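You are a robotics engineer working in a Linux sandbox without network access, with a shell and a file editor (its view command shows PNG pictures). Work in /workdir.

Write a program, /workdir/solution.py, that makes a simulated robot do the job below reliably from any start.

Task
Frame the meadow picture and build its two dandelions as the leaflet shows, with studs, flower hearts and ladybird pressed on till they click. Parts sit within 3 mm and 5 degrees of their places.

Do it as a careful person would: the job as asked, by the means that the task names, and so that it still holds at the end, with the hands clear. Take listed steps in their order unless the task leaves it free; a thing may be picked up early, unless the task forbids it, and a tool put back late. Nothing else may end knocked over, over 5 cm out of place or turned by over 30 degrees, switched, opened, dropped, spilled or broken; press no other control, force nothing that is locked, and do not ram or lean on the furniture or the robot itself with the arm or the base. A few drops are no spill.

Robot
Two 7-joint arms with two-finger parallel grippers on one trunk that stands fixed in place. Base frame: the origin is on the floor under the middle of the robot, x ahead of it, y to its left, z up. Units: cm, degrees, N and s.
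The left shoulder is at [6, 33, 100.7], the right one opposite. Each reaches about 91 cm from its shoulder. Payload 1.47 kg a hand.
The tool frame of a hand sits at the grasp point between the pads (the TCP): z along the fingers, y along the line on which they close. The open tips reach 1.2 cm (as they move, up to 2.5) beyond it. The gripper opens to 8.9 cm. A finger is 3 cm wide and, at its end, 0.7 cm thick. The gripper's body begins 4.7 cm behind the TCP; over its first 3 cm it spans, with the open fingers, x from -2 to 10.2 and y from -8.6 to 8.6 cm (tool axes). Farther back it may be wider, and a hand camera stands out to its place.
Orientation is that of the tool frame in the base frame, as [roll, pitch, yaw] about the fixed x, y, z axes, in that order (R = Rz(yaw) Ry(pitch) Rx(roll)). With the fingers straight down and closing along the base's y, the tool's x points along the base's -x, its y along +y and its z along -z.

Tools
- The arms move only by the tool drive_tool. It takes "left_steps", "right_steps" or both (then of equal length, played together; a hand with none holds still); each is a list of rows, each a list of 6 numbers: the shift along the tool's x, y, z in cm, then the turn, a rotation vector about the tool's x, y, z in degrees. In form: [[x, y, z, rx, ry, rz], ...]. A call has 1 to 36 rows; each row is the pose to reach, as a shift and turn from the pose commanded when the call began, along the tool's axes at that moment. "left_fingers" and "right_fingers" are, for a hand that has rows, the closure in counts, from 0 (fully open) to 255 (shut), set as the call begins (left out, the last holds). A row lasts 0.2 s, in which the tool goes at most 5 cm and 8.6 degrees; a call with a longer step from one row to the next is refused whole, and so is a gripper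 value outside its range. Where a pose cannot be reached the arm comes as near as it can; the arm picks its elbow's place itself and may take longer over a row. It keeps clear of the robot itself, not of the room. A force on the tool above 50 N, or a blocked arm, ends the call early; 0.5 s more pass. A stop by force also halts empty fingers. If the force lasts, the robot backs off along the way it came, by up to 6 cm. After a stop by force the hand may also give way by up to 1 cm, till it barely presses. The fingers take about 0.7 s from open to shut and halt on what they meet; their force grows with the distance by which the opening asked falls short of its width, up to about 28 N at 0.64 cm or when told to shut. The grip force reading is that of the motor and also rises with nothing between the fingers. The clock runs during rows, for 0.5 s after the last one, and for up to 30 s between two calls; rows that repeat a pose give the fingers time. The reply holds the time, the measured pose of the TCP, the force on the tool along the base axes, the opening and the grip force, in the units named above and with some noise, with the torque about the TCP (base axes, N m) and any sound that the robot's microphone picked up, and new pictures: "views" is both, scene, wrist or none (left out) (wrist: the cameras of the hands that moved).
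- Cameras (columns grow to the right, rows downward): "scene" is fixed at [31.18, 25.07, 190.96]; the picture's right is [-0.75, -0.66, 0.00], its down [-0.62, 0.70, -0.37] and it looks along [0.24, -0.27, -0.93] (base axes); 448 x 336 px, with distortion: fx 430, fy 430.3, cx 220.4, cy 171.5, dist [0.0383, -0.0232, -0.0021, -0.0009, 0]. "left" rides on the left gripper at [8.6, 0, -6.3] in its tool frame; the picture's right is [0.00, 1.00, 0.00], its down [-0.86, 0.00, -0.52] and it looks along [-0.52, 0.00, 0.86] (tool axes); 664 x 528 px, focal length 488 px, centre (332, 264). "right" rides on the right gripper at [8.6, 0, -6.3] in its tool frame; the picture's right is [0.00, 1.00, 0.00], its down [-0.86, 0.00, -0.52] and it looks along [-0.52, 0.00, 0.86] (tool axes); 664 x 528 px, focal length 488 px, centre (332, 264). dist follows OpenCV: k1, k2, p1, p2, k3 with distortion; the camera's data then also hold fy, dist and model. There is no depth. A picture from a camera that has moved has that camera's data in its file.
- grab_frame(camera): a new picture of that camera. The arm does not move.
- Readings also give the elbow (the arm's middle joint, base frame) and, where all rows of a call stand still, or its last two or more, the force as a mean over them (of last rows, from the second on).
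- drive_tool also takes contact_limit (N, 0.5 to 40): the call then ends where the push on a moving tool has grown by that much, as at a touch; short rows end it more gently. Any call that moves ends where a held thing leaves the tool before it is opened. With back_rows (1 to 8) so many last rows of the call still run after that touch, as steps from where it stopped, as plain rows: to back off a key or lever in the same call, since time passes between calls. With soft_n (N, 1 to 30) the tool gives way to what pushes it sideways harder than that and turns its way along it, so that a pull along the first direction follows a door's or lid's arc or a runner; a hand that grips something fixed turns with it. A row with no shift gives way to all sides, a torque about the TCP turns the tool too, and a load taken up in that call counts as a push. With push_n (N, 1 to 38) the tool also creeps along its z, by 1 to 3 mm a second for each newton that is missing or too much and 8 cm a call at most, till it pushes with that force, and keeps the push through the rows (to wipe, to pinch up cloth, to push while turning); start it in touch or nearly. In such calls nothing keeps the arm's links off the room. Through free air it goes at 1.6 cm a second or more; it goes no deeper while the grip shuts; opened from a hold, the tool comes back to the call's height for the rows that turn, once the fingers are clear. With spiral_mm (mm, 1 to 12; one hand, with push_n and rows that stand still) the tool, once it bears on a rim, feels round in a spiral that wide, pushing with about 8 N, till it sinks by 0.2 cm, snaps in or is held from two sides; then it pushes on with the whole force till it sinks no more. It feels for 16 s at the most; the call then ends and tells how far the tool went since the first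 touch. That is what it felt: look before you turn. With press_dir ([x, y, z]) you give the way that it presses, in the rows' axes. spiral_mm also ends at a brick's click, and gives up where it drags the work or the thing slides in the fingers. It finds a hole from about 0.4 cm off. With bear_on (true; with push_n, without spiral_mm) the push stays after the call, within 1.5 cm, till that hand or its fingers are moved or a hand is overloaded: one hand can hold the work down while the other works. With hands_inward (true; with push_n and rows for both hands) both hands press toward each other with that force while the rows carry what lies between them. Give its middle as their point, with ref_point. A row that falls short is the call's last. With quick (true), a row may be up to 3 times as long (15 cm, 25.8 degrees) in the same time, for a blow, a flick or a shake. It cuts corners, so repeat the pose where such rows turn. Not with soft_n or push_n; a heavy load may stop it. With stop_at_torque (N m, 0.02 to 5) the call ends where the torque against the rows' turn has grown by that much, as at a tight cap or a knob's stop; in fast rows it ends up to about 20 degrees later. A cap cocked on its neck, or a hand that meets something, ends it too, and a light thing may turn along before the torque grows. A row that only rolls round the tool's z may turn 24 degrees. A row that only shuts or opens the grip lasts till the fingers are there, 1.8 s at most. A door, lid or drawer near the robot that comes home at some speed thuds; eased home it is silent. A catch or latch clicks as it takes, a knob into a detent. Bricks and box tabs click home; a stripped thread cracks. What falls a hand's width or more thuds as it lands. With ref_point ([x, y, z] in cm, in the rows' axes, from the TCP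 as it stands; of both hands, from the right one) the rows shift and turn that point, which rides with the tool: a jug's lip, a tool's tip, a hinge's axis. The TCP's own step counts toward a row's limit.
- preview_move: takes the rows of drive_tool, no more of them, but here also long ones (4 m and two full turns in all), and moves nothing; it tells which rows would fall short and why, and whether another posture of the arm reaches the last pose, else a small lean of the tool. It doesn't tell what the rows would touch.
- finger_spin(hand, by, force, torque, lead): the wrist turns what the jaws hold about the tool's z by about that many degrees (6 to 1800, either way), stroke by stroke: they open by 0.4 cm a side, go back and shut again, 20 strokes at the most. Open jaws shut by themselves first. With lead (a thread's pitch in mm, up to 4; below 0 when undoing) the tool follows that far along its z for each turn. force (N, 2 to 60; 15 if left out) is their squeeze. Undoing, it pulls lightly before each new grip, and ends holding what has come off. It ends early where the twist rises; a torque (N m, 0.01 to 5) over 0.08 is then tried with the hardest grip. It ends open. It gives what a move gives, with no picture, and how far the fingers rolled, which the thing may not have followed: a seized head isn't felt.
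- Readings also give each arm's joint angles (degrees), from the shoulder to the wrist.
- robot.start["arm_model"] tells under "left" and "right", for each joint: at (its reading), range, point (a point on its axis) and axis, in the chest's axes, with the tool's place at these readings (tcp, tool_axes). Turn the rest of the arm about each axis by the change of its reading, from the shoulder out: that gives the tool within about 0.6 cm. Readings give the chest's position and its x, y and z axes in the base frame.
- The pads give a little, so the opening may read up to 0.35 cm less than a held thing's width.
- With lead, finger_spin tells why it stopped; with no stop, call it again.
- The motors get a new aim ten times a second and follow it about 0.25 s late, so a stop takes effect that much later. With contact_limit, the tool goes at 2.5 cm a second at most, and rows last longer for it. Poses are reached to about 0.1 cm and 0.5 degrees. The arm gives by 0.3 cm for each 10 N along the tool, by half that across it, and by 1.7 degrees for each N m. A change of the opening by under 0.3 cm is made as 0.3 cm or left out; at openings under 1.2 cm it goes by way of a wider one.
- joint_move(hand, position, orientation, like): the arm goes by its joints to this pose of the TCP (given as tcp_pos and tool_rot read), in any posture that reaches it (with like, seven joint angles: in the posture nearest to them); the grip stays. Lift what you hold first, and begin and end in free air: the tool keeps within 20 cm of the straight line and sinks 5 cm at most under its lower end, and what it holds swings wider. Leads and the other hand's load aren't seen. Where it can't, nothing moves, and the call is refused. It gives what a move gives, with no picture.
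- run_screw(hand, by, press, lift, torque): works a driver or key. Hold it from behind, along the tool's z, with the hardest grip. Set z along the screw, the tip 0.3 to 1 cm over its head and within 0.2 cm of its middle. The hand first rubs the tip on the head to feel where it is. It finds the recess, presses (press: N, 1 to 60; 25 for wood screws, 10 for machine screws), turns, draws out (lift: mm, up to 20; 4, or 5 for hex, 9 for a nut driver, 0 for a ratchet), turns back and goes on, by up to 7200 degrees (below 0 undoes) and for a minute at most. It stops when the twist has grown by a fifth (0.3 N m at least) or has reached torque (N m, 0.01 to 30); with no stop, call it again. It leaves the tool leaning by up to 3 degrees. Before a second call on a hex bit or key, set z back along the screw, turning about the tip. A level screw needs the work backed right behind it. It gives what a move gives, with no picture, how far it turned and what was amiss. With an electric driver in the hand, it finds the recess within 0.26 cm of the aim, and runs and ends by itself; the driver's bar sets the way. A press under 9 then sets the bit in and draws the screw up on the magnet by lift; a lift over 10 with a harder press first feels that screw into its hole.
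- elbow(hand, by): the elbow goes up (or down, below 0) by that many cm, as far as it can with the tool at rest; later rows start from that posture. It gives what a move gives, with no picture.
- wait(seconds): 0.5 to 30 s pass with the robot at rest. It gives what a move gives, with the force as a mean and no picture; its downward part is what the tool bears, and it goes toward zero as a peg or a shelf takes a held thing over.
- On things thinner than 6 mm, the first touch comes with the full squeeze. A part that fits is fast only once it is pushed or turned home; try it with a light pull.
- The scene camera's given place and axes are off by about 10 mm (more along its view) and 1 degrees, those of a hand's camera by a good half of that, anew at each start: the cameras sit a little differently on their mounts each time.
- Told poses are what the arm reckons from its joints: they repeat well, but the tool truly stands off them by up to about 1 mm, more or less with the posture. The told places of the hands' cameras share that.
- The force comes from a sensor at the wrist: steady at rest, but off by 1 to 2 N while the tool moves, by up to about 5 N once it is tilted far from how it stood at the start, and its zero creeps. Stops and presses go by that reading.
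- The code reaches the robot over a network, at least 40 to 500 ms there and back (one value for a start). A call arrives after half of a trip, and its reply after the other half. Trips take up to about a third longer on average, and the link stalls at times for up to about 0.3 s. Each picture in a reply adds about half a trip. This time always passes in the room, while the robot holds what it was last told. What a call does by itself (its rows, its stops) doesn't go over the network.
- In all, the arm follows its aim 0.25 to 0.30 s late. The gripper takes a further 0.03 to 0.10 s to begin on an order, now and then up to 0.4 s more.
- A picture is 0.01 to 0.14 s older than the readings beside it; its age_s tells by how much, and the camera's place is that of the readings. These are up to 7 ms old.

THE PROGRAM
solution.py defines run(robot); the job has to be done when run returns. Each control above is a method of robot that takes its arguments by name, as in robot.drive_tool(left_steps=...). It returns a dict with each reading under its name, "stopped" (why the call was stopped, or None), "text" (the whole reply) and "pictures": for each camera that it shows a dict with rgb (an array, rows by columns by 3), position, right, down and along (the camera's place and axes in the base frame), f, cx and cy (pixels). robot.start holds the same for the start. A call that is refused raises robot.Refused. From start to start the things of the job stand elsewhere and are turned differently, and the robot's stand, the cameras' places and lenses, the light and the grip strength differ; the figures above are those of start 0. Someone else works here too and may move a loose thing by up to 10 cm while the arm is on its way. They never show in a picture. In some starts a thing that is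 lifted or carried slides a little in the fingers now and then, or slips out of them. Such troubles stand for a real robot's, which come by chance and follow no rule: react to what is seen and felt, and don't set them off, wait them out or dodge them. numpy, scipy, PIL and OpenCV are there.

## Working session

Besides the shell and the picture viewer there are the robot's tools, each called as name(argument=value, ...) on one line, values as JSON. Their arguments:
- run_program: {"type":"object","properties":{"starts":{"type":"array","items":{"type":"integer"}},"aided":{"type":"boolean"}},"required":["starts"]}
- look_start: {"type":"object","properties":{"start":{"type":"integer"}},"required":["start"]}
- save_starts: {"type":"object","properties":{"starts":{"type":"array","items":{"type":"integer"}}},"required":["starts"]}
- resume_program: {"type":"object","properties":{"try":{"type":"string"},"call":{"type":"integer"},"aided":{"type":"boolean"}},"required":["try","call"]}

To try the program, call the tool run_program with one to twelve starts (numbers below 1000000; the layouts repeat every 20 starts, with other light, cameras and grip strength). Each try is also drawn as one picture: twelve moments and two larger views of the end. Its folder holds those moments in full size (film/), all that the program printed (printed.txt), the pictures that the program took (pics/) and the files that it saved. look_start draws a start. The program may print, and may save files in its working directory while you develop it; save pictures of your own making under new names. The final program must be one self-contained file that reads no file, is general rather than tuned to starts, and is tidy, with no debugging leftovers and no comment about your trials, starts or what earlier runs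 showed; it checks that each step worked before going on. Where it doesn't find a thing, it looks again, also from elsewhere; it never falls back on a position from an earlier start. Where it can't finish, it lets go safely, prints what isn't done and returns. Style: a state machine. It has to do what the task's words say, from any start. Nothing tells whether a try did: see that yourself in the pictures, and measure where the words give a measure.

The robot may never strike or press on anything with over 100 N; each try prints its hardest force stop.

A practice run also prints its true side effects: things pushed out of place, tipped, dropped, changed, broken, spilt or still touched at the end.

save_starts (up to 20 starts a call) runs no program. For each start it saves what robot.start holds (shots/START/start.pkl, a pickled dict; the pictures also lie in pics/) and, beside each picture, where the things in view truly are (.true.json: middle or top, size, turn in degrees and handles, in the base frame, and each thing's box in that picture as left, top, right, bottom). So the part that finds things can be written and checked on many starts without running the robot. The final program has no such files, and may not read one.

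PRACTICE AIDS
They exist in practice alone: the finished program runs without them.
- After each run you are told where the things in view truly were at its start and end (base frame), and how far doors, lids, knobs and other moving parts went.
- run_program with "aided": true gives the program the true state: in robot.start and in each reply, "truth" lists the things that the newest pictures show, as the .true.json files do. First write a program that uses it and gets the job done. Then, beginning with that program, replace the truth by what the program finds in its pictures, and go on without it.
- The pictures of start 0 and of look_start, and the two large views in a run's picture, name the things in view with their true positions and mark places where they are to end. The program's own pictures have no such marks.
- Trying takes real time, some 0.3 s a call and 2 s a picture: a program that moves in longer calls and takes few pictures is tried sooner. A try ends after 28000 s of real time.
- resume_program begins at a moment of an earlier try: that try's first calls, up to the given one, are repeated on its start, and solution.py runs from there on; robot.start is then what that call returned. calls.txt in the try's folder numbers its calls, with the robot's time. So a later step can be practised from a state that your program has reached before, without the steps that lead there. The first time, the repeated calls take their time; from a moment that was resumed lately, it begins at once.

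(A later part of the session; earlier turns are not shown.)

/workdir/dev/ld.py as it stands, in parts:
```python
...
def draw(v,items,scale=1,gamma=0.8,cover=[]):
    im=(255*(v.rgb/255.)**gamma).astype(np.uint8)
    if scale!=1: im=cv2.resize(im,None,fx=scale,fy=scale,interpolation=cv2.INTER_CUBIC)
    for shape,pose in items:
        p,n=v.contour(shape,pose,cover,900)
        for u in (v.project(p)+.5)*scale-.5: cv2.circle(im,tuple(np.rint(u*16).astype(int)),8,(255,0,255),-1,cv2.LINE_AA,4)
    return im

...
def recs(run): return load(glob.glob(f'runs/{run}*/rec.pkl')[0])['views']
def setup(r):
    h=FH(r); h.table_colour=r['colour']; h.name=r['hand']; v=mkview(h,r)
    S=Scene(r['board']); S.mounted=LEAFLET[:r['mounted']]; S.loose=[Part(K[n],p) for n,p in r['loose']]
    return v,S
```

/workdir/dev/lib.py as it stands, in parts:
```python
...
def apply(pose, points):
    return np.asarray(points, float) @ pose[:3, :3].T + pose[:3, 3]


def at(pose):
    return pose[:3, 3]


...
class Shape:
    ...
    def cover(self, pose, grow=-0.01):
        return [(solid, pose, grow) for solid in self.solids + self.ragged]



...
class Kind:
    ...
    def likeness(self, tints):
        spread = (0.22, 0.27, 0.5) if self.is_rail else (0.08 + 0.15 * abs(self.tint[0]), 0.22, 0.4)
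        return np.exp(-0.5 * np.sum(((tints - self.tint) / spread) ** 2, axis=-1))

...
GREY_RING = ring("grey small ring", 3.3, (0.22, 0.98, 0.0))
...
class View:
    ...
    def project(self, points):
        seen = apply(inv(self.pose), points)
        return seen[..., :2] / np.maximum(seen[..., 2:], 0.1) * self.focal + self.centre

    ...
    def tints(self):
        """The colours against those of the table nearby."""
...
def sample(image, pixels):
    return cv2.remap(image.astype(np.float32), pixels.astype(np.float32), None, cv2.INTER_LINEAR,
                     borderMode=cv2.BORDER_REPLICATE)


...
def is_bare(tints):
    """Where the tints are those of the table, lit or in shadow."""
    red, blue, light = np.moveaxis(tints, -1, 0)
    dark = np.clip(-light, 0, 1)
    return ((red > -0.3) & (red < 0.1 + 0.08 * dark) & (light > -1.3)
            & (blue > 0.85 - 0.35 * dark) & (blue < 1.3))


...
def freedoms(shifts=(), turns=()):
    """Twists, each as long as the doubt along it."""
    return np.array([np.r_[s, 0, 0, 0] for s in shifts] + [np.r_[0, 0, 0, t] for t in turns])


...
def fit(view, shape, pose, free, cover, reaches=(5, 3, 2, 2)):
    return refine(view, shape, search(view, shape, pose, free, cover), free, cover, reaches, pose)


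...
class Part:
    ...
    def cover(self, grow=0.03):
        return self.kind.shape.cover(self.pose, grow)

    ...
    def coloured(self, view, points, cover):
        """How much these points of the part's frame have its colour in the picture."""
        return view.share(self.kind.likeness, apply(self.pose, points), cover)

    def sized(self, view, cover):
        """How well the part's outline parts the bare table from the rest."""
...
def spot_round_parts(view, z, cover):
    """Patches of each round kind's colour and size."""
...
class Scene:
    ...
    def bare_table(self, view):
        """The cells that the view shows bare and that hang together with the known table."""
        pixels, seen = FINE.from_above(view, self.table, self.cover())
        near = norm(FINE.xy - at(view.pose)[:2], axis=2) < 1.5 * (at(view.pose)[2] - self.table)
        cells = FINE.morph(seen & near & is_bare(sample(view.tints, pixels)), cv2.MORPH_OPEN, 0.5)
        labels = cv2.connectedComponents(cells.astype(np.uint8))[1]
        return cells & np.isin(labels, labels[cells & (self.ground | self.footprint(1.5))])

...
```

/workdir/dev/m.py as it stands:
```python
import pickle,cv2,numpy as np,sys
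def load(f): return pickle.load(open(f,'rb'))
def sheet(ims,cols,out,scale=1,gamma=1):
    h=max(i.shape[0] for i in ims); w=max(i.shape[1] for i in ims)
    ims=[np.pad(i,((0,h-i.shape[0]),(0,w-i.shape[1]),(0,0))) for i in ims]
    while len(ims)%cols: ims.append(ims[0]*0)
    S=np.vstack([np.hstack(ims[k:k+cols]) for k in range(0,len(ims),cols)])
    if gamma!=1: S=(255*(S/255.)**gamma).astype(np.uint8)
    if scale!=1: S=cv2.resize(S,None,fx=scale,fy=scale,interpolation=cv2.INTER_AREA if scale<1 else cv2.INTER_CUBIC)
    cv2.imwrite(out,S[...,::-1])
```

run_program(starts=[0,1,2,4,5,6], aided=true)

```text
start 0: the program ran to its end; ended at 821 s after 420 calls; force stops 0; side effects: none; picture: runs/022_start0/film.png
truly, at the start (base frame, cm): long frame rail middle [46.1, 1.5, 74.9], turned -90.0 degrees; short frame rail middle [78.2, -31.9, 74.9], turned 98.0 degrees; long frame rail middle [52.2, -1.7, 74.9], turned -95.0 degrees; short frame rail middle [59.9, -36.0, 74.9], turned 91.0 degrees; calyx middle [58.3, 29.6, 74.4], turned -48.0 degrees; wide petal ring middle [52.0, 21.1, 74.4], turned -24.0 degrees; small petal ring middle [69.1, 24.2, 74.4], turned 82.0 degrees; calyx middle [76.1, 34.0, 74.4], turned 49.0 degrees; wide petal ring middle [61.0, 20.1, 74.4], turned -55.0 degrees; small petal ring middle [81.2, 26.6, 74.4], turned -8.0 degrees; corner stud middle [65.0, -24.3, 74.7], turned -154.0 degrees; corner stud middle [45.5, -31.3, 74.7], turned -47.0 degrees; corner stud middle [45.7, -22.6, 74.7], turned -114.0 degrees; corner stud middle [67.2, -33.1, 74.7], turned 20.0 degrees; flower heart middle [66.8, 39.1, 74.7], turned -75.0 degrees; flower heart middle [45.6, 20.0, 74.7], turned 61.0 degrees
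truly, at the end (base frame, cm): long frame rail middle [65.2, -7.2, 76.1], turned 91.0 degrees; short frame rail middle [56.2, 4.3, 76.1], turned -179.0 degrees; long frame rail middle [47.7, -7.6, 76.1], turned -89.0 degrees; short frame rail middle [56.6, -19.1, 76.1], turned -179.0 degrees; calyx middle [58.6, -2.2, 76.1], turned -88.0 degrees; wide petal ring middle [58.6, -2.2, 77.0], turned -39.0 degrees; small petal ring middle [58.6, -2.2, 77.9], turned 52.0 degrees; calyx middle [59.5, -10.4, 76.1], turned 34.0 degrees; wide petal ring middle [59.5, -10.3, 77.0], turned -59.0 degrees; small petal ring middle [74.0, 26.9, 74.4], turned -8.0 degrees; corner stud middle [65.3, -19.0, 77.7], turned -153.0 degrees; corner stud middle [47.5, 4.1, 77.7], turned -9.0 degrees; corner stud middle [47.9, -19.2, 77.7], turned -98.0 degrees; corner stud middle [64.9, 4.4, 77.7], turned 52.0 degrees; flower heart middle [66.8, 39.1, 74.7], turned -75.0 degrees; flower heart middle [45.6, 20.0, 74.7], turned 61.0 degrees
t tool went since the first touch', [-0.34, 0.18, -2.21])]
    spiral 0.12 [-0.4, 0.17]
    board 0.84 [0.03, 0.01, 0.0] -0.03 pegs 0.95 [-0.02, 0.01, 0.0]
    check white wide ring (right flower) 1.0 [0.02, 0.05, 0.02] 0.22
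PICK orange small ring [69.4 24.3] left wind 173 lean 0 cost 3.5 spot None | call 329 pic 63 t 654 real 350
    width 3.28
    grip 1.0 [-0.06, -0.01, 0.01] [0.0, -0.3, 0.0]
    board 0.82 [0.06, -0.03, 0.03] 0.19 pegs 0.85 [0.0, 0.01, 0.0]
    insert -0.07 1.75 [0.01, -0.01] [0.14, 0.0, 0.02]
    board 0.84 [0.01, -0.01, 0.03] -0.01 pegs 0.51 [-0.02, 0.02, 0.0]
    check orange small ring (left flower) 1.0 [0.03, -0.05, -0.02] 0.39
PICK grey small ring [81.2 26.6] left wind 140 lean 38 cost 3.0 spot [74. 27.] | call 346 pic 66 t 684 real 369
    width 3.28
PICK grey small ring [74.1 27.1] left wind 185 lean 0 cost 4.8 spot None | call 361 pic 67 t 711 real 381
PICK: the grey small ring is not where it was
RECOVER | call 364 pic 68 t 717 
SEARCH | call 366 pic 68 t 721 ['grey small ring']
PICK grey small ring [74.2 26.9] left wind 185 lean 0 cost 4.8 spot None | call 369 pic 69 t 726 real 389
PICK: the grey small ring is not where it was
RECOVER | call 372 pic 70 t 732 
SEARCH | call 374 pic 70 t 736 ['grey small ring']
PICK grey small ring [74.2 27. ] left wind 185 lean 0 cost 4.8 spot None | call 378 pic 71 t 741 real 397
PICK: the grey small ring is not where it was
RECOVER | call 382 pic 72 t 748 
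SEARCH | call 384 pic 72 t 752 ['grey small ring']
PICK grey small ring [74.1 27. ] left wind 185 lean 0 cost 4.8 spot None | call 387 pic 73 t 757 real 406
PICK: the grey small ring is not where it was
RECOVER | call 390 pic 74 t 764 
SEARCH | call 392 pic 74 t 767 ['grey small ring']
PICK grey small ring [74.2 27. ] left wind 185 lean 0 cost 4.8 spot None | call 396 pic 75 t 775 real 415
PICK: the grey small ring is not where it was
RECOVER | call 400 pic 76 t 784 
SEARCH | call 402 pic 76 t 788 ['grey small ring']
PICK grey small ring [74.2 26.9] left wind 185 lean 0 cost 4.8 spot None | call 406 pic 77 t 795 real 426
PICK: the grey small ring is not where it was
RECOVER | call 410 pic 78 t 806 
CHOOSE: no way to bring a grey small ring to its seat
RECOVER | call 412 pic 78 t 810 
CHOOSE: no way to bring a grey small ring to its seat
GIVE_UP | call 414 pic 78 t 812 
Not done: grey small ring (right flower), yellow heart (left flower), brown heart (right flower), ladybird (meadow)
VERDICT no board
END calls 419 pics 79 t 820.5 real 435

start 1: the program ran to its end; ended at 1012 s after 518 calls; force stops 0; side effects: none; picture: runs/022_start1/film.png
truly, at the start (base frame, cm): long frame rail middle [40.8, -1.0, 74.9], turned 99.0 degrees; short frame rail middle [53.5, -21.8, 74.9], turned -13.0 degrees; long frame rail middle [47.6, -0.3, 74.9], turned -88.0 degrees; short frame rail middle [55.3, -28.7, 74.9], turned 180.0 degrees; calyx middle [83.1, 28.0, 74.4], turned 8.0 degrees; wide petal ring middle [66.2, 33.2, 74.4], turned -83.0 degrees; small petal ring middle [63.7, 14.5, 74.4], turned -111.0 degrees; calyx middle [50.2, 32.0, 74.4], turned 101.0 degrees; wide petal ring middle [51.4, 19.3, 74.4], turned 22.0 degrees; small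 petal ring middle [75.0, 25.3, 74.4], turned 77.0 degrees; corner stud middle [41.7, -35.7, 74.7], turned 145.0 degrees; corner stud middle [44.4, -40.3, 74.7], turned 161.0 degrees; corner stud middle [75.3, -29.3, 74.7], turned -58.0 degrees; corner stud middle [50.2, -34.0, 74.7], turned 100.0 degrees; flower heart middle [38.2, 18.8, 74.7], turned -172.0 degrees; flower heart middle [59.2, 29.6, 74.7], turned -115.0 degrees
truly, at the end (base frame, cm): long frame rail middle [70.3, -3.3, 76.1], turned -90.0 degrees; short frame rail middle [61.6, -15.1, 76.1], turned 0.0 degrees; long frame rail middle [53.0, -3.3, 76.1], turned -90.0 degrees; short frame rail middle [61.6, 8.4, 76.1], turned -180.0 degrees; calyx middle [64.7, -6.4, 76.1], turned -22.0 degrees; wide petal ring middle [63.8, 1.8, 77.0], turned -113.0 degrees; small petal ring middle [63.8, 1.8, 77.9], turned -125.0 degrees; calyx middle [63.8, 1.8, 76.1], turned 57.0 degrees; wide petal ring middle [64.6, -6.4, 77.0], turned 8.0 degrees; small petal ring middle [64.6, -6.4, 77.9], turned 47.0 degrees; corner stud middle [52.9, 8.3, 77.7], turned -169.0 degrees; corner stud middle [70.3, 8.3, 77.7], turned -154.0 degrees; corner stud middle [70.3, -15.1, 77.7], turned -42.0 degrees; corner stud middle [52.9, -15.1, 77.7], turned 134.0 degrees; flower heart middle [63.8, 1.8, 79.2], turned -172.0 degrees; flower heart middle [64.6, -6.4, 79.2], turned -144.0 degrees
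-0.02] 0.48
PICK grey small ring [75.  25.4] left wind 261 lean 0 cost 4.3 spot None | call 412 pic 84 t 821 real 439
    width 3.27
    grip 1.0 [0.01, 0.0, 0.02] [-0.0, -0.52, 0.0]
    board 0.94 [0.05, 0.01, 0.04] 0.27 pegs 0.86 [-0.0, -0.0, 0.0]
    insert -0.04 1.75 [0.03, -0.05] [-0.01, 0.01, -0.08]
    board 0.82 [-0.03, -0.03, 0.03] 0.14 pegs 0.92 [-0.0, 0.0, 0.0]
    check grey small ring (right flower) 0.97 [0.05, 0.0, 0.0] 0.18
PICK yellow heart [38.3 18.8] left wind 174 lean 0 cost 3.6 spot None | call 429 pic 87 t 852 real 455
    width 1.95
    grip 0.85 [0.08, 0.02, -0.13] [-0.0, -2.8, 0.0]
    board 0.76 [0.01, 0.01, 0.03] -0.32 pegs 0.93 [0.01, 0.01, 0.0]
    insert 0.35 0.85 [0.03, -0.03] [-0.14, -0.03, -0.03]
    board 0.83 [-0.0, 0.01, 0.04] 0.09 pegs 0.96 [0.02, 0.02, 0.0]
    check yellow heart (left flower) 0.91 [-0.01, -0.01, 0.16] 0.26
    press 20.0 True [0.08, -0.05, 0.14] [0.1, 0.8, 1.2]
PICK brown heart [59.2 29.6] left wind 184 lean 0 cost 4.7 spot None | call 449 pic 90 t 889 real 476
    width 1.95
    grip 0.97 [0.04, -0.0, -0.06] [-0.0, -1.93, -0.0]
    board 0.92 [0.01, -0.05, 0.03] 0.1 pegs 0.96 [-0.01, 0.02, 0.0]
    insert 0.25 0.85 [0.03, -0.04] [-0.16, 0.13, 0.02]
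    board 0.9 [0.02, -0.04, 0.06] -0.03 pegs 1.0 [0.01, 0.01, 0.0]
    check brown heart (right flower) 0.92 [-0.04, 0.04, 0.15] 0.18
    press 20.0 True [0.1, -0.09, 0.15] [0.1, 0.9, 0.6]
PICK ladybird [ 59.9 -36.7] right wind 140 lean 0 cost 3.9 spot None | call 469 pic 93 t 925 real 497
PICK ladybird [ 59.8 -36.7] right wind 142 lean 0 cost 3.7 spot None | call 478 pic 94 t 940 real 502
    width 2.19
    grip 0.86 [0.08, 0.01, -0.12] [0.0, 2.81, 0.0]
    board 0.82 [-0.13, -0.1, 0.05] 0.13 pegs 1.0 [0.02, -0.01, 0.0]
    grip 0.99 [0.05, -0.0, -0.06] [0.03, -1.78, -0.0]
    board 0.77 [-0.04, -0.02, -0.01] -0.0 pegs 0.92 [0.07, 0.01, 0.0]
    insert 0.37 0.85 [0.01, 0.11] [-0.09, -0.1, -0.04]
    board 0.77 [-0.08, -0.02, -0.01] 0.09 pegs 0.0 [0.0, 0.0, 0.0]
    check ladybird (meadow) 0.97 [0.08, -0.0, 0.15] 0.66
    heading 0.0
    press 20.0 True [0.07, 0.02, 0.08] [0.0, -0.1, 0.4]
RESTORE | call 498 pic 98 t 977 
SLIDE | call 498 pic 98 t 977 [4.2, 0.03, 0.09]
    board 0.69 [0.1, -0.01, 0.01] 0.06 pegs 0.0 [0.0, 0.0, 0.0]
    width 2.61
    board 0.87 [0.03, 0.1, 0.04] 0.08 pegs 0.0 [0.0, 0.0, 0.0]
    slid [-0.04, 0.05, -0.09] 0.02
RESTORE | call 509 pic 100 t 995 
The picture is finished.
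VERDICT no board
END calls 517 pics 101 t 1011.4 real 544

start 2: the program ran to its end; ended at 890 s after 441 calls; force stops 0; side effects: none; picture: runs/022_start2/film.png
truly, at the start (base frame, cm): long frame rail middle [55.6, -4.8, 74.9], turned 90.0 degrees; short frame rail middle [76.2, -22.0, 74.9], turned 7.0 degrees; long frame rail middle [61.5, -2.9, 74.9], turned 92.0 degrees; short frame rail middle [77.2, -27.8, 74.9], turned 0.0 degrees; calyx middle [84.1, 15.5, 74.4], turned -89.0 degrees; wide petal ring middle [60.9, 26.4, 74.4], turned 77.0 degrees; small petal ring middle [61.4, 17.8, 74.4], turned 43.0 degrees; calyx middle [70.5, 32.9, 74.4], turned 150.0 degrees; wide petal ring middle [80.4, 28.4, 74.4], turned 163.0 degrees; small petal ring middle [74.7, 18.5, 74.4], turned 108.0 degrees; corner stud middle [63.1, -31.5, 74.7], turned 44.0 degrees; corner stud middle [76.6, -35.9, 74.7], turned 65.0 degrees; corner stud middle [64.0, -43.1, 74.7], turned 13.0 degrees; corner stud middle [60.3, -20.5, 74.7], turned 154.0 degrees; flower heart middle [54.3, 13.9, 74.7], turned -139.0 degrees; flower heart middle [69.7, 15.6, 74.7], turned -7.0 degrees
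truly, at the end (base frame, cm): long frame rail middle [69.4, -3.2, 76.1], turned -90.0 degrees; short frame rail middle [60.7, -14.9, 76.1], turned 0.0 degrees; long frame rail middle [51.9, -3.2, 76.1], turned 90.0 degrees; short frame rail middle [60.8, 8.5, 76.1], turned 0.0 degrees; calyx middle [63.8, -6.2, 76.1], turned -105.0 degrees; wide petal ring middle [63.0, 2.0, 77.0], turned 62.0 degrees; small petal ring middle [63.0, 2.0, 77.9], turned 28.0 degrees; calyx middle [63.0, 1.9, 76.1], turned 105.0 degrees; wide petal ring middle [63.8, -6.2, 77.0], turned 134.0 degrees; small petal ring middle [63.7, -6.2, 77.9], turned 93.0 degrees; corner stud middle [69.4, -14.9, 77.7], turned 57.0 degrees; corner stud middle [52.0, 8.5, 77.7], turned 108.0 degrees; corner stud middle [69.4, 8.5, 77.7], turned 162.0 degrees; corner stud middle [52.0, -14.9, 77.7], turned 169.0 degrees; flower heart middle [62.9, 2.0, 79.2], turned -156.0 degrees; flower heart middle [63.7, -6.2, 79.2], turned -22.0 degrees
 0.06] 0.23
PICK grey small ring [74.7 18.5] left wind 177 lean 0 cost 3.3 spot None | call 363 pic 68 t 743 real 393
    width 3.28
    grip 0.96 [0.01, 0.01, 0.01] [0.0, -0.16, 0.0]
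    board 0.83 [-0.06, -0.06, -0.01] 0.22 pegs 0.89 [0.02, 0.01, 0.0]
    insert 0.03 1.75 [0.04, 0.0] [0.12, 0.0, -0.04]
    board 0.83 [0.05, 0.06, 0.03] -0.06 pegs 1.0 [-0.01, -0.01, 0.0]
    check grey small ring (right flower) 0.97 [-0.01, -0.06, -0.03] 0.01
PICK yellow heart [54.3 13.9] left wind 127 lean 0 cost 1.9 spot None | call 379 pic 71 t 775 real 409
    width 1.96
    grip 0.91 [0.01, 0.02, -0.1] [0.0, -1.1, 0.0]
    board 0.69 [-0.01, -0.01, 0.06] -0.03 pegs 0.73 [0.01, 0.02, 0.0]
    insert 0.22 0.85 [0.02, -0.05] [0.1, -0.4, 0.04]
    board 0.67 [0.02, -0.01, 0.05] 0.04 pegs 0.0 [0.0, 0.0, 0.0]
    check yellow heart (left flower) 0.95 [-0.01, 0.03, 0.14] 0.23
    press 20.0 True [0.07, 0.02, 0.12] [-0.6, -1.7, 0.7]
PICK brown heart [69.7 15.5] left wind 150 lean 0 cost 3.1 spot None | call 397 pic 74 t 809 real 431
    width 2.0
    grip 0.89 [0.0, 0.02, -0.04] [-0.0, -1.55, -0.0]
    board 0.87 [-0.04, 0.04, 0.03] -0.11 pegs 0.89 [0.01, -0.03, 0.0]
    insert 0.22 0.85 [0.07, -0.05] [0.08, 0.16, -0.04]
    board 0.7 [0.03, 0.01, 0.07] 0.26 pegs 0.92 [-0.02, -0.02, 0.0]
    check brown heart (right flower) 0.81 [-0.03, 0.01, 0.04] 0.06
    press 20.0 True [0.12, -0.09, 0.12] [-0.2, -1.2, 0.1]
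PICK ladybird [ 77.2 -40.2] right wind 131 lean 7 cost 5.5 spot None | call 415 pic 77 t 844 real 452
PICK ladybird [ 77.2 -40.2] right wind 132 lean 7 cost 5.3 spot None | call 425 pic 78 t 860 real 459
    width 2.2
    grip 0.91 [0.13, -0.01, -0.15] [0.0, 1.46, 0.0]
    board 0.78 [0.12, 0.01, 0.09] 0.18 pegs 1.0 [0.01, -0.04, 0.0]
MOUNT: the ladybird can't be seated as it is held
RECOVER | call 436 pic 80 t 878 
MOUNT: the ladybird can't be seated as it is held
RECOVER | call 436 pic 80 t 878 
MOUNT: the ladybird can't be seated as it is held
RECOVER | call 436 pic 80 t 878 
MOUNT: the ladybird can't be seated as it is held
RECOVER | call 436 pic 80 t 878 
MOUNT: the ladybird can't be seated as it is held
RECOVER | call 436 pic 80 t 878 
MOUNT: the ladybird can't be seated as it is held
RECOVER | call 436 pic 80 t 878 
MOUNT: the ladybird can't be seated as it is held
RECOVER | call 436 pic 80 t 878 
MOUNT: the ladybird can't be seated as it is held
GIVE_UP | call 436 pic 80 t 878 
Not done: ladybird (meadow)
VERDICT no board
END calls 440 pics 81 t 889.4 real 473

start 4: the program ran to its end; ended at 1118 s after 512 calls; force stops 0; side effects: none; picture: runs/022_start4/film.png
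truly, at the start (base frame, cm): long frame rail middle [56.1, 1.5, 74.9], turned -90.0 degrees; short frame rail middle [72.4, -31.0, 74.9], turned -13.0 degrees; long frame rail middle [63.3, -0.6, 74.9], turned -91.0 degrees; short frame rail middle [71.3, -19.8, 74.9], turned -13.0 degrees; calyx middle [88.4, 30.5, 74.4], turned 43.0 degrees; wide petal ring middle [72.8, 25.7, 74.4], turned -90.0 degrees; small petal ring middle [58.0, 41.1, 74.4], turned 41.0 degrees; calyx middle [81.7, 20.4, 74.4], turned 21.0 degrees; wide petal ring middle [77.1, 39.2, 74.4], turned -34.0 degrees; small petal ring middle [64.4, 35.5, 74.4], turned -176.0 degrees; corner stud middle [52.0, -7.5, 74.7], turned 2.0 degrees; corner stud middle [56.5, -30.1, 74.7], turned 0.0 degrees; corner stud middle [54.8, -18.4, 74.7], turned 3.0 degrees; corner stud middle [58.6, -24.4, 74.7], turned 92.0 degrees; flower heart middle [68.5, 42.6, 74.7], turned -117.0 degrees; flower heart middle [66.7, 18.1, 74.7], turned 39.0 degrees
truly, at the end (base frame, cm): long frame rail middle [85.2, 1.2, 76.1], turned -90.0 degrees; short frame rail middle [76.6, 13.0, 76.1], turned 0.0 degrees; long frame rail middle [67.9, 1.4, 76.1], turned -90.0 degrees; short frame rail middle [76.5, -10.4, 76.1], turned 0.0 degrees; calyx middle [78.8, 6.5, 76.1], turned 44.0 degrees; wide petal ring middle [78.7, 6.4, 77.0], turned -105.0 degrees; small petal ring middle [78.7, 6.4, 77.9], turned 11.0 degrees; calyx middle [79.5, -1.8, 76.1], turned 50.0 degrees; wide petal ring middle [79.5, -1.7, 77.0], turned -65.0 degrees; small petal ring middle [79.5, -1.7, 77.9], turned 154.0 degrees; corner stud middle [67.9, 13.0, 77.7], turned 18.0 degrees; corner stud middle [85.3, 13.0, 77.7], turned 89.0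 degrees; corner stud middle [67.8, -10.4, 77.7], turned 14.0 degrees; corner stud middle [85.2, -10.4, 77.7], turned 106.0 degrees; flower heart middle [78.8, 6.5, 79.2], turned -147.0 degrees; flower heart middle [79.6, -1.7, 79.2], turned 25.0 degrees
, -0.15, 0.0]
    board 0.9 [-0.02, -0.01, -0.04] -0.11 pegs 1.0 [-0.0, -0.02, 0.0]
    insert 0.02 1.75 [0.04, 0.0] [-0.06, 0.17, 0.01]
    board 0.91 [0.02, 0.02, 0.01] 0.04 pegs 0.98 [-0.02, -0.02, 0.0]
    check orange small ring (left flower) 1.0 [0.07, -0.02, -0.02] 0.21
PICK grey small ring [64.3 35.5] left wind 178 lean 0 cost 4.5 spot None | call 422 pic 70 t 937 real 455
    width 3.28
    grip 0.96 [-0.05, -0.02, 0.01] [-0.0, -0.42, 0.0]
    board 0.97 [0.01, -0.02, 0.0] -0.02 pegs 0.95 [0.01, 0.02, 0.0]
    insert -0.03 1.75 [0.05, -0.03] [0.11, 0.19, 0.03]
    board 0.96 [0.01, 0.01, -0.0] 0.01 pegs 0.93 [0.0, 0.0, 0.0]
    check grey small ring (right flower) 0.86 [-0.11, 0.04, 0.06] 0.03
PICK yellow heart [68.5 42.6] left wind 186 lean 0 cost 4.8 spot None | call 439 pic 73 t 972 real 475
    width 2.0
    grip 0.95 [0.05, -0.01, -0.07] [0.0, -1.58, -0.0]
    board 0.89 [-0.01, 0.01, 0.02] -0.06 pegs 0.96 [-0.01, -0.02, 0.0]
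    insert 0.27 0.85 [0.08, -0.02] [-0.0, -0.02, 0.01]
    board 0.8 [0.01, 0.04, -0.01] 0.06 pegs 0.92 [-0.02, -0.03, 0.0]
    check yellow heart (left flower) 0.85 [0.04, -0.01, 0.14] 0.36
    press 20.0 True [0.25, -0.11, 0.15] [0.0, -0.4, 0.8]
PICK brown heart [66.7 18.1] left wind 134 lean 0 cost 2.8 spot None | call 460 pic 76 t 1013 real 496
    width 1.96
    grip 0.94 [0.01, -0.01, -0.06] [0.0, -1.45, 0.0]
    board 0.96 [0.17, -0.06, 0.02] -0.27 pegs 0.94 [-0.01, -0.01, 0.0]
    insert 0.23 0.85 [0.06, -0.05] [0.05, 0.01, 0.03]
    board 0.73 [0.02, 0.06, 0.02] 0.01 pegs 0.95 [-0.01, -0.04, 0.0]
    check brown heart (right flower) 0.79 [0.03, 0.03, 0.1] 0.2
    press 20.0 True [0.05, -0.07, 0.16] [-1.1, 0.1, 2.1]
PICK ladybird [ 58.  -14.7] left wind 126 lean 0 cost 1.5 spot None | call 478 pic 79 t 1049 real 515
    width 2.2
    grip 0.85 [0.07, -0.02, -0.09] [0.0, 2.44, -0.0]
    board 0.85 [0.02, -0.04, -0.01] 0.12 pegs 1.0 [-0.01, -0.0, 0.0]
    insert 0.15 0.85 [-0.02, -0.07] [0.24, -0.1, 0.0]
    board 0.9 [-0.01, 0.02, 0.01] 0.01 pegs 0.0 [0.0, 0.0, 0.0]
    check ladybird (meadow) 0.91 [-0.01, -0.0, 0.02] 0.18
    heading 1.0
RESTORE | call 492 pic 82 t 1075 
SLIDE | call 492 pic 82 t 1075 [16.28, 0.38, 0.0]
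    board 0.75 [0.06, 0.04, -0.04] -0.1 pegs 0.0 [0.0, 0.0, 0.0]
    width 2.6
    board 0.91 [-0.03, -0.19, -0.07] -0.09 pegs 0.0 [0.0, 0.0, 0.0]
    slid [-0.11, -0.17, 0.0] -0.09
RESTORE | call 502 pic 84 t 1100 
The picture is finished.
VERDICT no board
END calls 511 pics 85 t 1117.8 real 558

start 5: the program ran to its end; ended at 786 s after 429 calls; force stops 0; side effects: none; picture: runs/022_start5/film.png
truly, at the start (base frame, cm): long frame rail middle [47.0, 6.9, 74.9], turned -90.0 degrees; short frame rail middle [67.2, -17.0, 74.9], turned 0.0 degrees; long frame rail middle [53.0, -5.5, 74.9], turned -92.0 degrees; short frame rail middle [63.7, -30.9, 74.9], turned -92.0 degrees; calyx middle [53.4, 20.7, 74.4], turned -103.0 degrees; wide petal ring middle [70.9, 28.7, 74.4], turned 83.0 degrees; small petal ring middle [45.7, 29.1, 74.4], turned 41.0 degrees; calyx middle [83.9, 30.9, 74.4], turned -90.0 degrees; wide petal ring middle [67.8, 20.1, 74.4], turned -103.0 degrees; small petal ring middle [58.2, 34.4, 74.4], turned -83.0 degrees; corner stud middle [54.0, -35.8, 74.7], turned 173.0 degrees; corner stud middle [43.1, -36.6, 74.7], turned 17.0 degrees; corner stud middle [55.2, -23.2, 74.7], turned -180.0 degrees; corner stud middle [47.8, -15.4, 74.7], turned -39.0 degrees; flower heart middle [63.8, 32.8, 74.7], turned 75.0 degrees; flower heart middle [59.5, 26.9, 74.7], turned -138.0 degrees
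truly, at the end (base frame, cm): long frame rail middle [60.6, -1.4, 76.1], turned 90.0 degrees; short frame rail middle [52.0, -13.1, 76.1], turned 0.0 degrees; long frame rail middle [43.1, -1.5, 76.1], turned -90.0 degrees; short frame rail middle [51.8, 10.2, 76.1], turned 0.0 degrees; calyx middle [54.1, 3.8, 76.1], turned -132.0 degrees; wide petal ring middle [54.0, 3.8, 77.0], turned 53.0 degrees; small petal ring middle [54.1, 3.8, 77.9], turned 12.0 degrees; calyx middle [54.9, -4.4, 76.1], turned -111.0 degrees; wide petal ring middle [54.9, -4.4, 77.0], turned -118.0 degrees; small petal ring middle [58.2, 34.4, 74.4], turned -83.0 degrees; corner stud middle [60.5, 10.3, 77.7], turned -144.0 degrees; corner stud middle [43.1, 10.2, 77.7], turned 77.0 degrees; corner stud middle [60.6, -13.1, 77.7], turned -165.0 degrees; corner stud middle [43.2, -13.2, 77.7], turned -40.0 degrees; flower heart middle [63.8, 32.8, 74.7], turned 75.0 degrees; flower heart middle [59.5, 26.9, 74.7], turned -138.0 degrees
1.0 [0.06, -0.03, -0.02] 0.25
PICK orange small ring [45.9 29.2] left wind 185 lean 0 cost 3.3 spot None | call 352 pic 65 t 653 real 373
    width 3.24
    grip 0.96 [-0.02, 0.02, 0.03] [-0.0, 0.12, 0.0]
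    board 0.76 [0.08, -0.02, 0.05] -0.07 pegs 0.6 [-0.03, 0.0, 0.0]
    insert -0.06 1.75 [0.05, 0.01] [0.03, -0.15, 0.03]
    board 0.76 [-0.01, 0.03, 0.03] -0.05 pegs 0.91 [-0.01, 0.0, 0.0]
    check orange small ring (left flower) 1.0 [0.06, -0.02, -0.01] 0.26
PICK grey small ring [58.3 34.5] left wind 178 lean 0 cost 4.7 spot None | call 369 pic 68 t 683 real 392
PICK: the grey small ring is not where it was
RECOVER | call 373 pic 69 t 690 
SEARCH | call 375 pic 69 t 694 ['grey small ring']
PICK grey small ring [58.2 34.5] left wind 178 lean 0 cost 4.7 spot None | call 378 pic 70 t 698 real 401
PICK: the grey small ring is not where it was
RECOVER | call 381 pic 71 t 704 
SEARCH | call 383 pic 71 t 708 ['grey small ring']
PICK grey small ring [58.2 34.5] left wind 178 lean 0 cost 4.7 spot None | call 387 pic 72 t 713 real 410
PICK: the grey small ring is not where it was
RECOVER | call 391 pic 73 t 720 
SEARCH | call 393 pic 73 t 723 ['grey small ring']
PICK grey small ring [58.2 34.5] left wind 178 lean 0 cost 4.7 spot None | call 396 pic 74 t 728 real 418
PICK: the grey small ring is not where it was
RECOVER | call 399 pic 75 t 735 
SEARCH | call 401 pic 75 t 738 ['grey small ring']
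PICK grey small ring [58.3 34.5] left wind 178 lean 0 cost 4.7 spot None | call 405 pic 76 t 746 real 427
PICK: the grey small ring is not where it was
RECOVER | call 409 pic 77 t 754 
SEARCH | call 411 pic 77 t 758 ['grey small ring']
PICK grey small ring [58.3 34.5] left wind 178 lean 0 cost 4.7 spot None | call 415 pic 78 t 764 real 436
PICK: the grey small ring is not where it was
RECOVER | call 419 pic 79 t 773 
CHOOSE: no way to bring a grey small ring to its seat
RECOVER | call 421 pic 79 t 776 
CHOOSE: no way to bring a grey small ring to its seat
GIVE_UP | call 423 pic 79 t 778 
Not done: grey small ring (right flower), yellow heart (left flower), brown heart (right flower), ladybird (meadow)
VERDICT FAIL [('grey small ring (right flower)', 'wide petal ring', [0.0, 0.1, -0.95]), ('yellow heart (left flower)', 'small petal ring', [0.0, 0.1, -1.23]), ('brown heart (right flower)', 'wide petal ring', [0.0, 0.1, -2.14]), ('ladybird (meadow)', 'short frame rail', [3.7, -4.6, -0.39])] ladybird 90.0 board [51.9, -1.5, 76.6] -90.0
END calls 428 pics 80 t 785.8 real 444

start 6: the program ran to its end; ended at 783 s after 416 calls; force stops 0; side effects: none; picture: runs/022_start6/film.png
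truly, at the start (base frame, cm): long frame rail middle [39.7, 2.7, 74.9], turned -96.0 degrees; short frame rail middle [62.1, -23.3, 74.9], turned 0.0 degrees; long frame rail middle [46.7, -0.4, 74.9], turned -85.0 degrees; short frame rail middle [71.7, -38.7, 74.9], turned 137.0 degrees; calyx middle [78.1, 24.8, 74.4], turned -153.0 degrees; wide petal ring middle [52.7, 30.4, 74.4], turned -174.0 degrees; small petal ring middle [58.1, 14.5, 74.4], turned -176.0 degrees; calyx middle [64.2, 28.5, 74.4], turned 31.0 degrees; wide petal ring middle [68.1, 17.1, 74.4], turned -73.0 degrees; small petal ring middle [39.0, 33.9, 74.4], turned 18.0 degrees; corner stud middle [46.2, -19.7, 74.7], turned -148.0 degrees; corner stud middle [39.7, -20.5, 74.7], turned 27.0 degrees; corner stud middle [51.1, -29.7, 74.7], turned -76.0 degrees; corner stud middle [40.0, -43.3, 74.7], turned 25.0 degrees; flower heart middle [54.6, 20.8, 74.7], turned 62.0 degrees; flower heart middle [37.9, 25.0, 74.7], turned -155.0 degrees
truly, at the end (base frame, cm): long frame rail middle [70.3, -3.8, 76.1], turned 90.0 degrees; short frame rail middle [61.6, -15.4, 76.1], turned 0.0 degrees; long frame rail middle [53.0, -3.6, 76.1], turned -90.0 degrees; short frame rail middle [61.7, 7.9, 76.1], turned 180.0 degrees; calyx middle [64.6, -6.8, 76.1], turned 116.0 degrees; wide petal ring middle [63.8, 1.4, 77.0], turned 156.0 degrees; small petal ring middle [63.8, 1.4, 77.9], turned 168.0 degrees; calyx middle [63.8, 1.4, 76.1], turned -14.0 degrees; wide petal ring middle [64.6, -6.8, 77.0], turned -104.0 degrees; small petal ring middle [64.6, -6.8, 77.9], turned -27.0 degrees; corner stud middle [52.8, -15.4, 77.7], turned -149.0 degrees; corner stud middle [53.0, 8.0,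 77.7], turned 43.0 degrees; corner stud middle [70.2, -15.5, 77.7], turned -17.0 degrees; corner stud middle [70.4, 7.9, 77.7], turned 67.0 degrees; flower heart middle [63.8, 1.4, 79.2], turned -14.0 degrees; flower heart middle [64.6, -6.8, 79.2], turned 171.0 degrees
ng (left flower) 1.0 [0.05, -0.04, -0.0] 0.28
PICK grey small ring [39.  33.8] left wind 179 lean 0 cost 5.7 spot None | call 317 pic 62 t 602 real 343
    width 3.24
    grip 0.98 [0.02, 0.02, 0.05] [0.0, 0.65, 0.0]
    board 0.94 [-0.0, 0.01, 0.03] 0.12 pegs 0.82 [-0.0, -0.01, 0.0]
    insert -0.02 1.75 [0.09, -0.06] [-0.17, -0.18, 0.05]
    board 0.87 [-0.0, 0.03, 0.05] -0.09 pegs 0.87 [0.01, -0.04, 0.0]
    check grey small ring (right flower) 0.72 [0.04, -0.05, -0.06] 0.11
PICK yellow heart [54.6 20.8] left wind 179 lean 0 cost 2.8 spot None | call 335 pic 65 t 634 real 360
    width 1.91
    grip 0.85 [-0.0, 0.02, 0.01] [0.0, -0.61, -0.0]
    board 0.72 [-0.02, -0.04, 0.01] 0.06 pegs 0.77 [0.01, 0.0, 0.0]
    insert 0.19 0.85 [0.03, -0.02] [0.11, -0.2, 0.04]
    board 0.7 [-0.01, 0.01, 0.02] 0.12 pegs 0.73 [0.03, 0.03, 0.0]
    check yellow heart (left flower) 0.94 [0.0, -0.04, 0.14] 0.17
    press 20.0 True [0.06, 0.01, 0.13] [-0.2, 0.1, 0.9]
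PICK brown heart [37.9 25. ] left wind 179 lean 0 cost 5.2 spot None | call 354 pic 68 t 669 real 381
    width 2.02
    grip 0.97 [-0.0, 0.02, -0.05] [-0.0, -1.8, 0.0]
    board 0.9 [0.04, -0.02, 0.05] -0.2 pegs 0.87 [-0.01, -0.02, 0.0]
    insert 0.15 0.85 [0.06, 0.0] [-0.14, 0.14, 0.0]
    board 0.88 [-0.05, 0.03, 0.01] -0.06 pegs 0.86 [0.02, -0.03, 0.0]
    check brown heart (right flower) 0.87 [0.02, -0.01, 0.1] 0.1
    press 20.0 True [0.11, -0.11, 0.15] [-0.3, -0.2, 0.4]
PICK ladybird [ 58.1 -39.4] right wind 241 lean 0 cost 3.9 spot None | call 375 pic 71 t 706 real 406
    width 2.2
    grip 0.73 [0.13, -0.0, -0.13] [0.0, 2.7, -0.0]
    board 0.79 [0.04, 0.09, 0.07] 0.25 pegs 1.0 [0.03, -0.04, 0.0]
    insert 0.71 0.85 [0.01, -0.04] [0.2, 0.01, -0.11]
    # 394 drive_tool stopped in row 2 (right hand): it sank and bears again, or is held from two sides; the commanded pose is now the measured one [('the right tool went since the first touch', [0.01, 0.22, -0.1])]
    spiral 0.09 [0.02, 0.21]
    board 0.73 [0.05, 0.31, 0.02] -0.35 pegs 0.0 [0.0, 0.0, 0.0]
    check ladybird (meadow) 0.93 [-0.0, -0.03, 0.03] 0.39
    heading -0.0
RESTORE | call 397 pic 74 t 747 
SLIDE | call 397 pic 74 t 747 [5.63, 2.57, 0.04]
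    board 0.68 [0.01, -0.07, 0.0] -0.24 pegs 0.0 [0.0, 0.0, 0.0]
    width 2.59
    board 0.84 [-0.03, -0.23, -0.09] -0.07 pegs 0.0 [0.0, 0.0, 0.0]
    slid [-0.07, -0.28, -0.04] -0.21
RESTORE | call 407 pic 76 t 768 
The picture is finished.
VERDICT no board
END calls 415 pics 77 t 782.9 real 452
```

```bash
cd /workdir; for s in 0 1 2 4 5 6; do echo == $s; grep -E '^[A-Z_]+:|#|SEARCH|SLIDE|spot \[|LOST|spiral|press (28|36)' runs/022_start$s/printed.txt | cut -c1-130 | grep -v 'grey small' | uniq| head -24; done
cat > dev/t15.py <<'E'
from ld import *
ims=[]
for run,k,kind in (('022_start0',67,GREY_RING),('022_start5',68,GREY_RING)):
    r=recs(run)[k]; v,S=setup(r); S.ground=load(f'runs/{run}/rec.pkl')['ground']
    cells=S.bare_table(v); cover=S.cover()
    p=[p for p in S.loose if p.kind is kind][0]
    pose,sup=fit(v,p.kind.shape,p.pose,freedoms([X/4,Y/4]),cover); m=Part(kind,pose); print(sup,m.sized(v,cover),m.coloured(v,kind.skin,cover),[q.kind.name for q in spot_round_parts(v,S.table,cover)])
    print('old',at(p.pose),np.percentile(sample(v.tints,v.project(apply(p.pose,kind.skin))[None])[0],[10,50,90],axis=0).round(2).tolist())
    ims+=[draw(v,[(kind.shape,p.pose)]),np.dstack([is_bare(v.tints)*255,kind.likeness(v.tints)*255,v.tints[...,0]*0]).astype(np.uint8)]
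sheet(ims,2,'v/s1.png',1)
E
python3 dev/t15.py
```

```text
== 0
PICK long rail [46.4  1.4] left wind 128 lean 0 cost 0.1 spot [44.  1.] | call 83 pic 24 t 190 real 128
SLIDE | call 95 pic 25 t 212 [-6.0, -3.0, 0.0]
SLIDE | call 177 pic 39 t 371 [-4.5, -6.0, 0.0]
MOUNT: the white wide ring did not go onto its peg
    # 326 drive_tool stopped in row 2 (left hand): it sank and bears again, or is held from two sides; the commanded pose is now t
    spiral 0.12 [-0.4, 0.17]
== 1
SLIDE | call 83 pic 24 t 194 [-4.5, 0.0, 0.0]
PICK: the fingers met something at the long rail
PICK: the long rail is not where it was
SEARCH | call 105 pic 28 t 235 ['long rail']
SEARCH | call 152 pic 42 t 323 ['long rail']
PICK calyx [83.1 28. ] left wind 184 lean 22 cost 1.8 spot [74. 33.] | call 332 pic 71 t 669 real 362
SLIDE | call 498 pic 98 t 977 [4.2, 0.03, 0.09]
== 2
PICK long rail [55.5 -4.8] right wind 241 lean 0 cost 0.1 spot [ 54. -35.] | call 93 pic 26 t 214 real 147
SLIDE | call 106 pic 27 t 241 [-16.5, 0.0, 0.0]
MOUNT: the short rail did not go onto its peg
PICK: the stud is not where it was
PICK calyx [84.  15.5] left wind 178 lean 30 cost 2.1 spot [72. 25.] | call 285 pic 55 t 590 real 315
MOUNT: the ladybird can't be seated as it is held
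== 4
SEARCH | call 73 pic 23 t 184 ['white wide ring']
PICK stud [52.  -7.5] left wind 221 lean 0 cost 0.2 spot [54. 21.] | call 95 pic 27 t 233 real 147
PICK long rail [56.1  1.5] left wind 122 lean 0 cost 0.1 spot [54. 59.] | call 115 pic 28 t 274 real 164
SLIDE | call 131 pic 29 t 307 [-16.5, 0.0, 0.0]
    # 216 drive_tool stopped in row 2 (right hand): it sank and bears again, or is held from two sides; the commanded pose is now 
    spiral 0.3 [0.27, -0.0]
    # 260 drive_tool None [('the left tool went since the first touch', [0.0, -0.04, 0.0])]
    spiral 0.22 [0.1, -0.06]
PICK stud [ 56.4 -30.1] right wind 177 lean 0 cost 0.2 spot [ 54. -17.] | call 266 pic 49 t 613 real 312
PICK calyx [88.4 30.5] left wind 182 lean 38 cost 2.7 spot [72. 33.] | call 309 pic 53 t 700 real 347
PICK calyx [81.7 20.3] left wind 175 lean 22 cost 1.5 spot [72. 33.] | call 340 pic 57 t 766 real 377
SLIDE | call 492 pic 82 t 1075 [16.28, 0.38, 0.0]
== 5
PICK long rail [47.1  7. ] left wind 122 lean 0 cost 0.1 spot [56. 41.] | call 82 pic 24 t 181 real 139
SLIDE | call 96 pic 25 t 205 [-7.5, 0.0, 0.0]
MOUNT: the short rail did not go onto its peg
SLIDE | call 212 pic 44 t 409 [-7.5, -3.0, 0.0]
PICK calyx [84.  31.1] left wind 166 lean 30 cost 2.4 spot [74. 37.] | call 288 pic 55 t 538 real 314
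== 6
SLIDE | call 195 pic 42 t 384 [-6.0, -3.0, 0.0]
    # 394 drive_tool stopped in row 2 (right hand): it sank and bears again, or is held from two sides; the commanded pose is now 
    spiral 0.09 [0.02, 0.21]
SLIDE | call 397 pic 74 t 747 [5.63, 2.57, 0.04]
1.0 1.0 0.255480642418831 ['stud', 'yellow heart', 'brown heart']
old [74.07149749 27.052977   74.09667546] [[0.29, 0.68, -0.65], [0.36, 0.9, -0.4], [0.44, 0.98, -0.22]]
1.0 1.0 0.1804014187139134 ['stud', 'yellow heart', 'brown heart']
old [58.33696228 34.45416454 74.03640239] [[0.34, 0.76, -0.61], [0.38, 0.82, -0.46], [0.41, 0.9, -0.3]]
```

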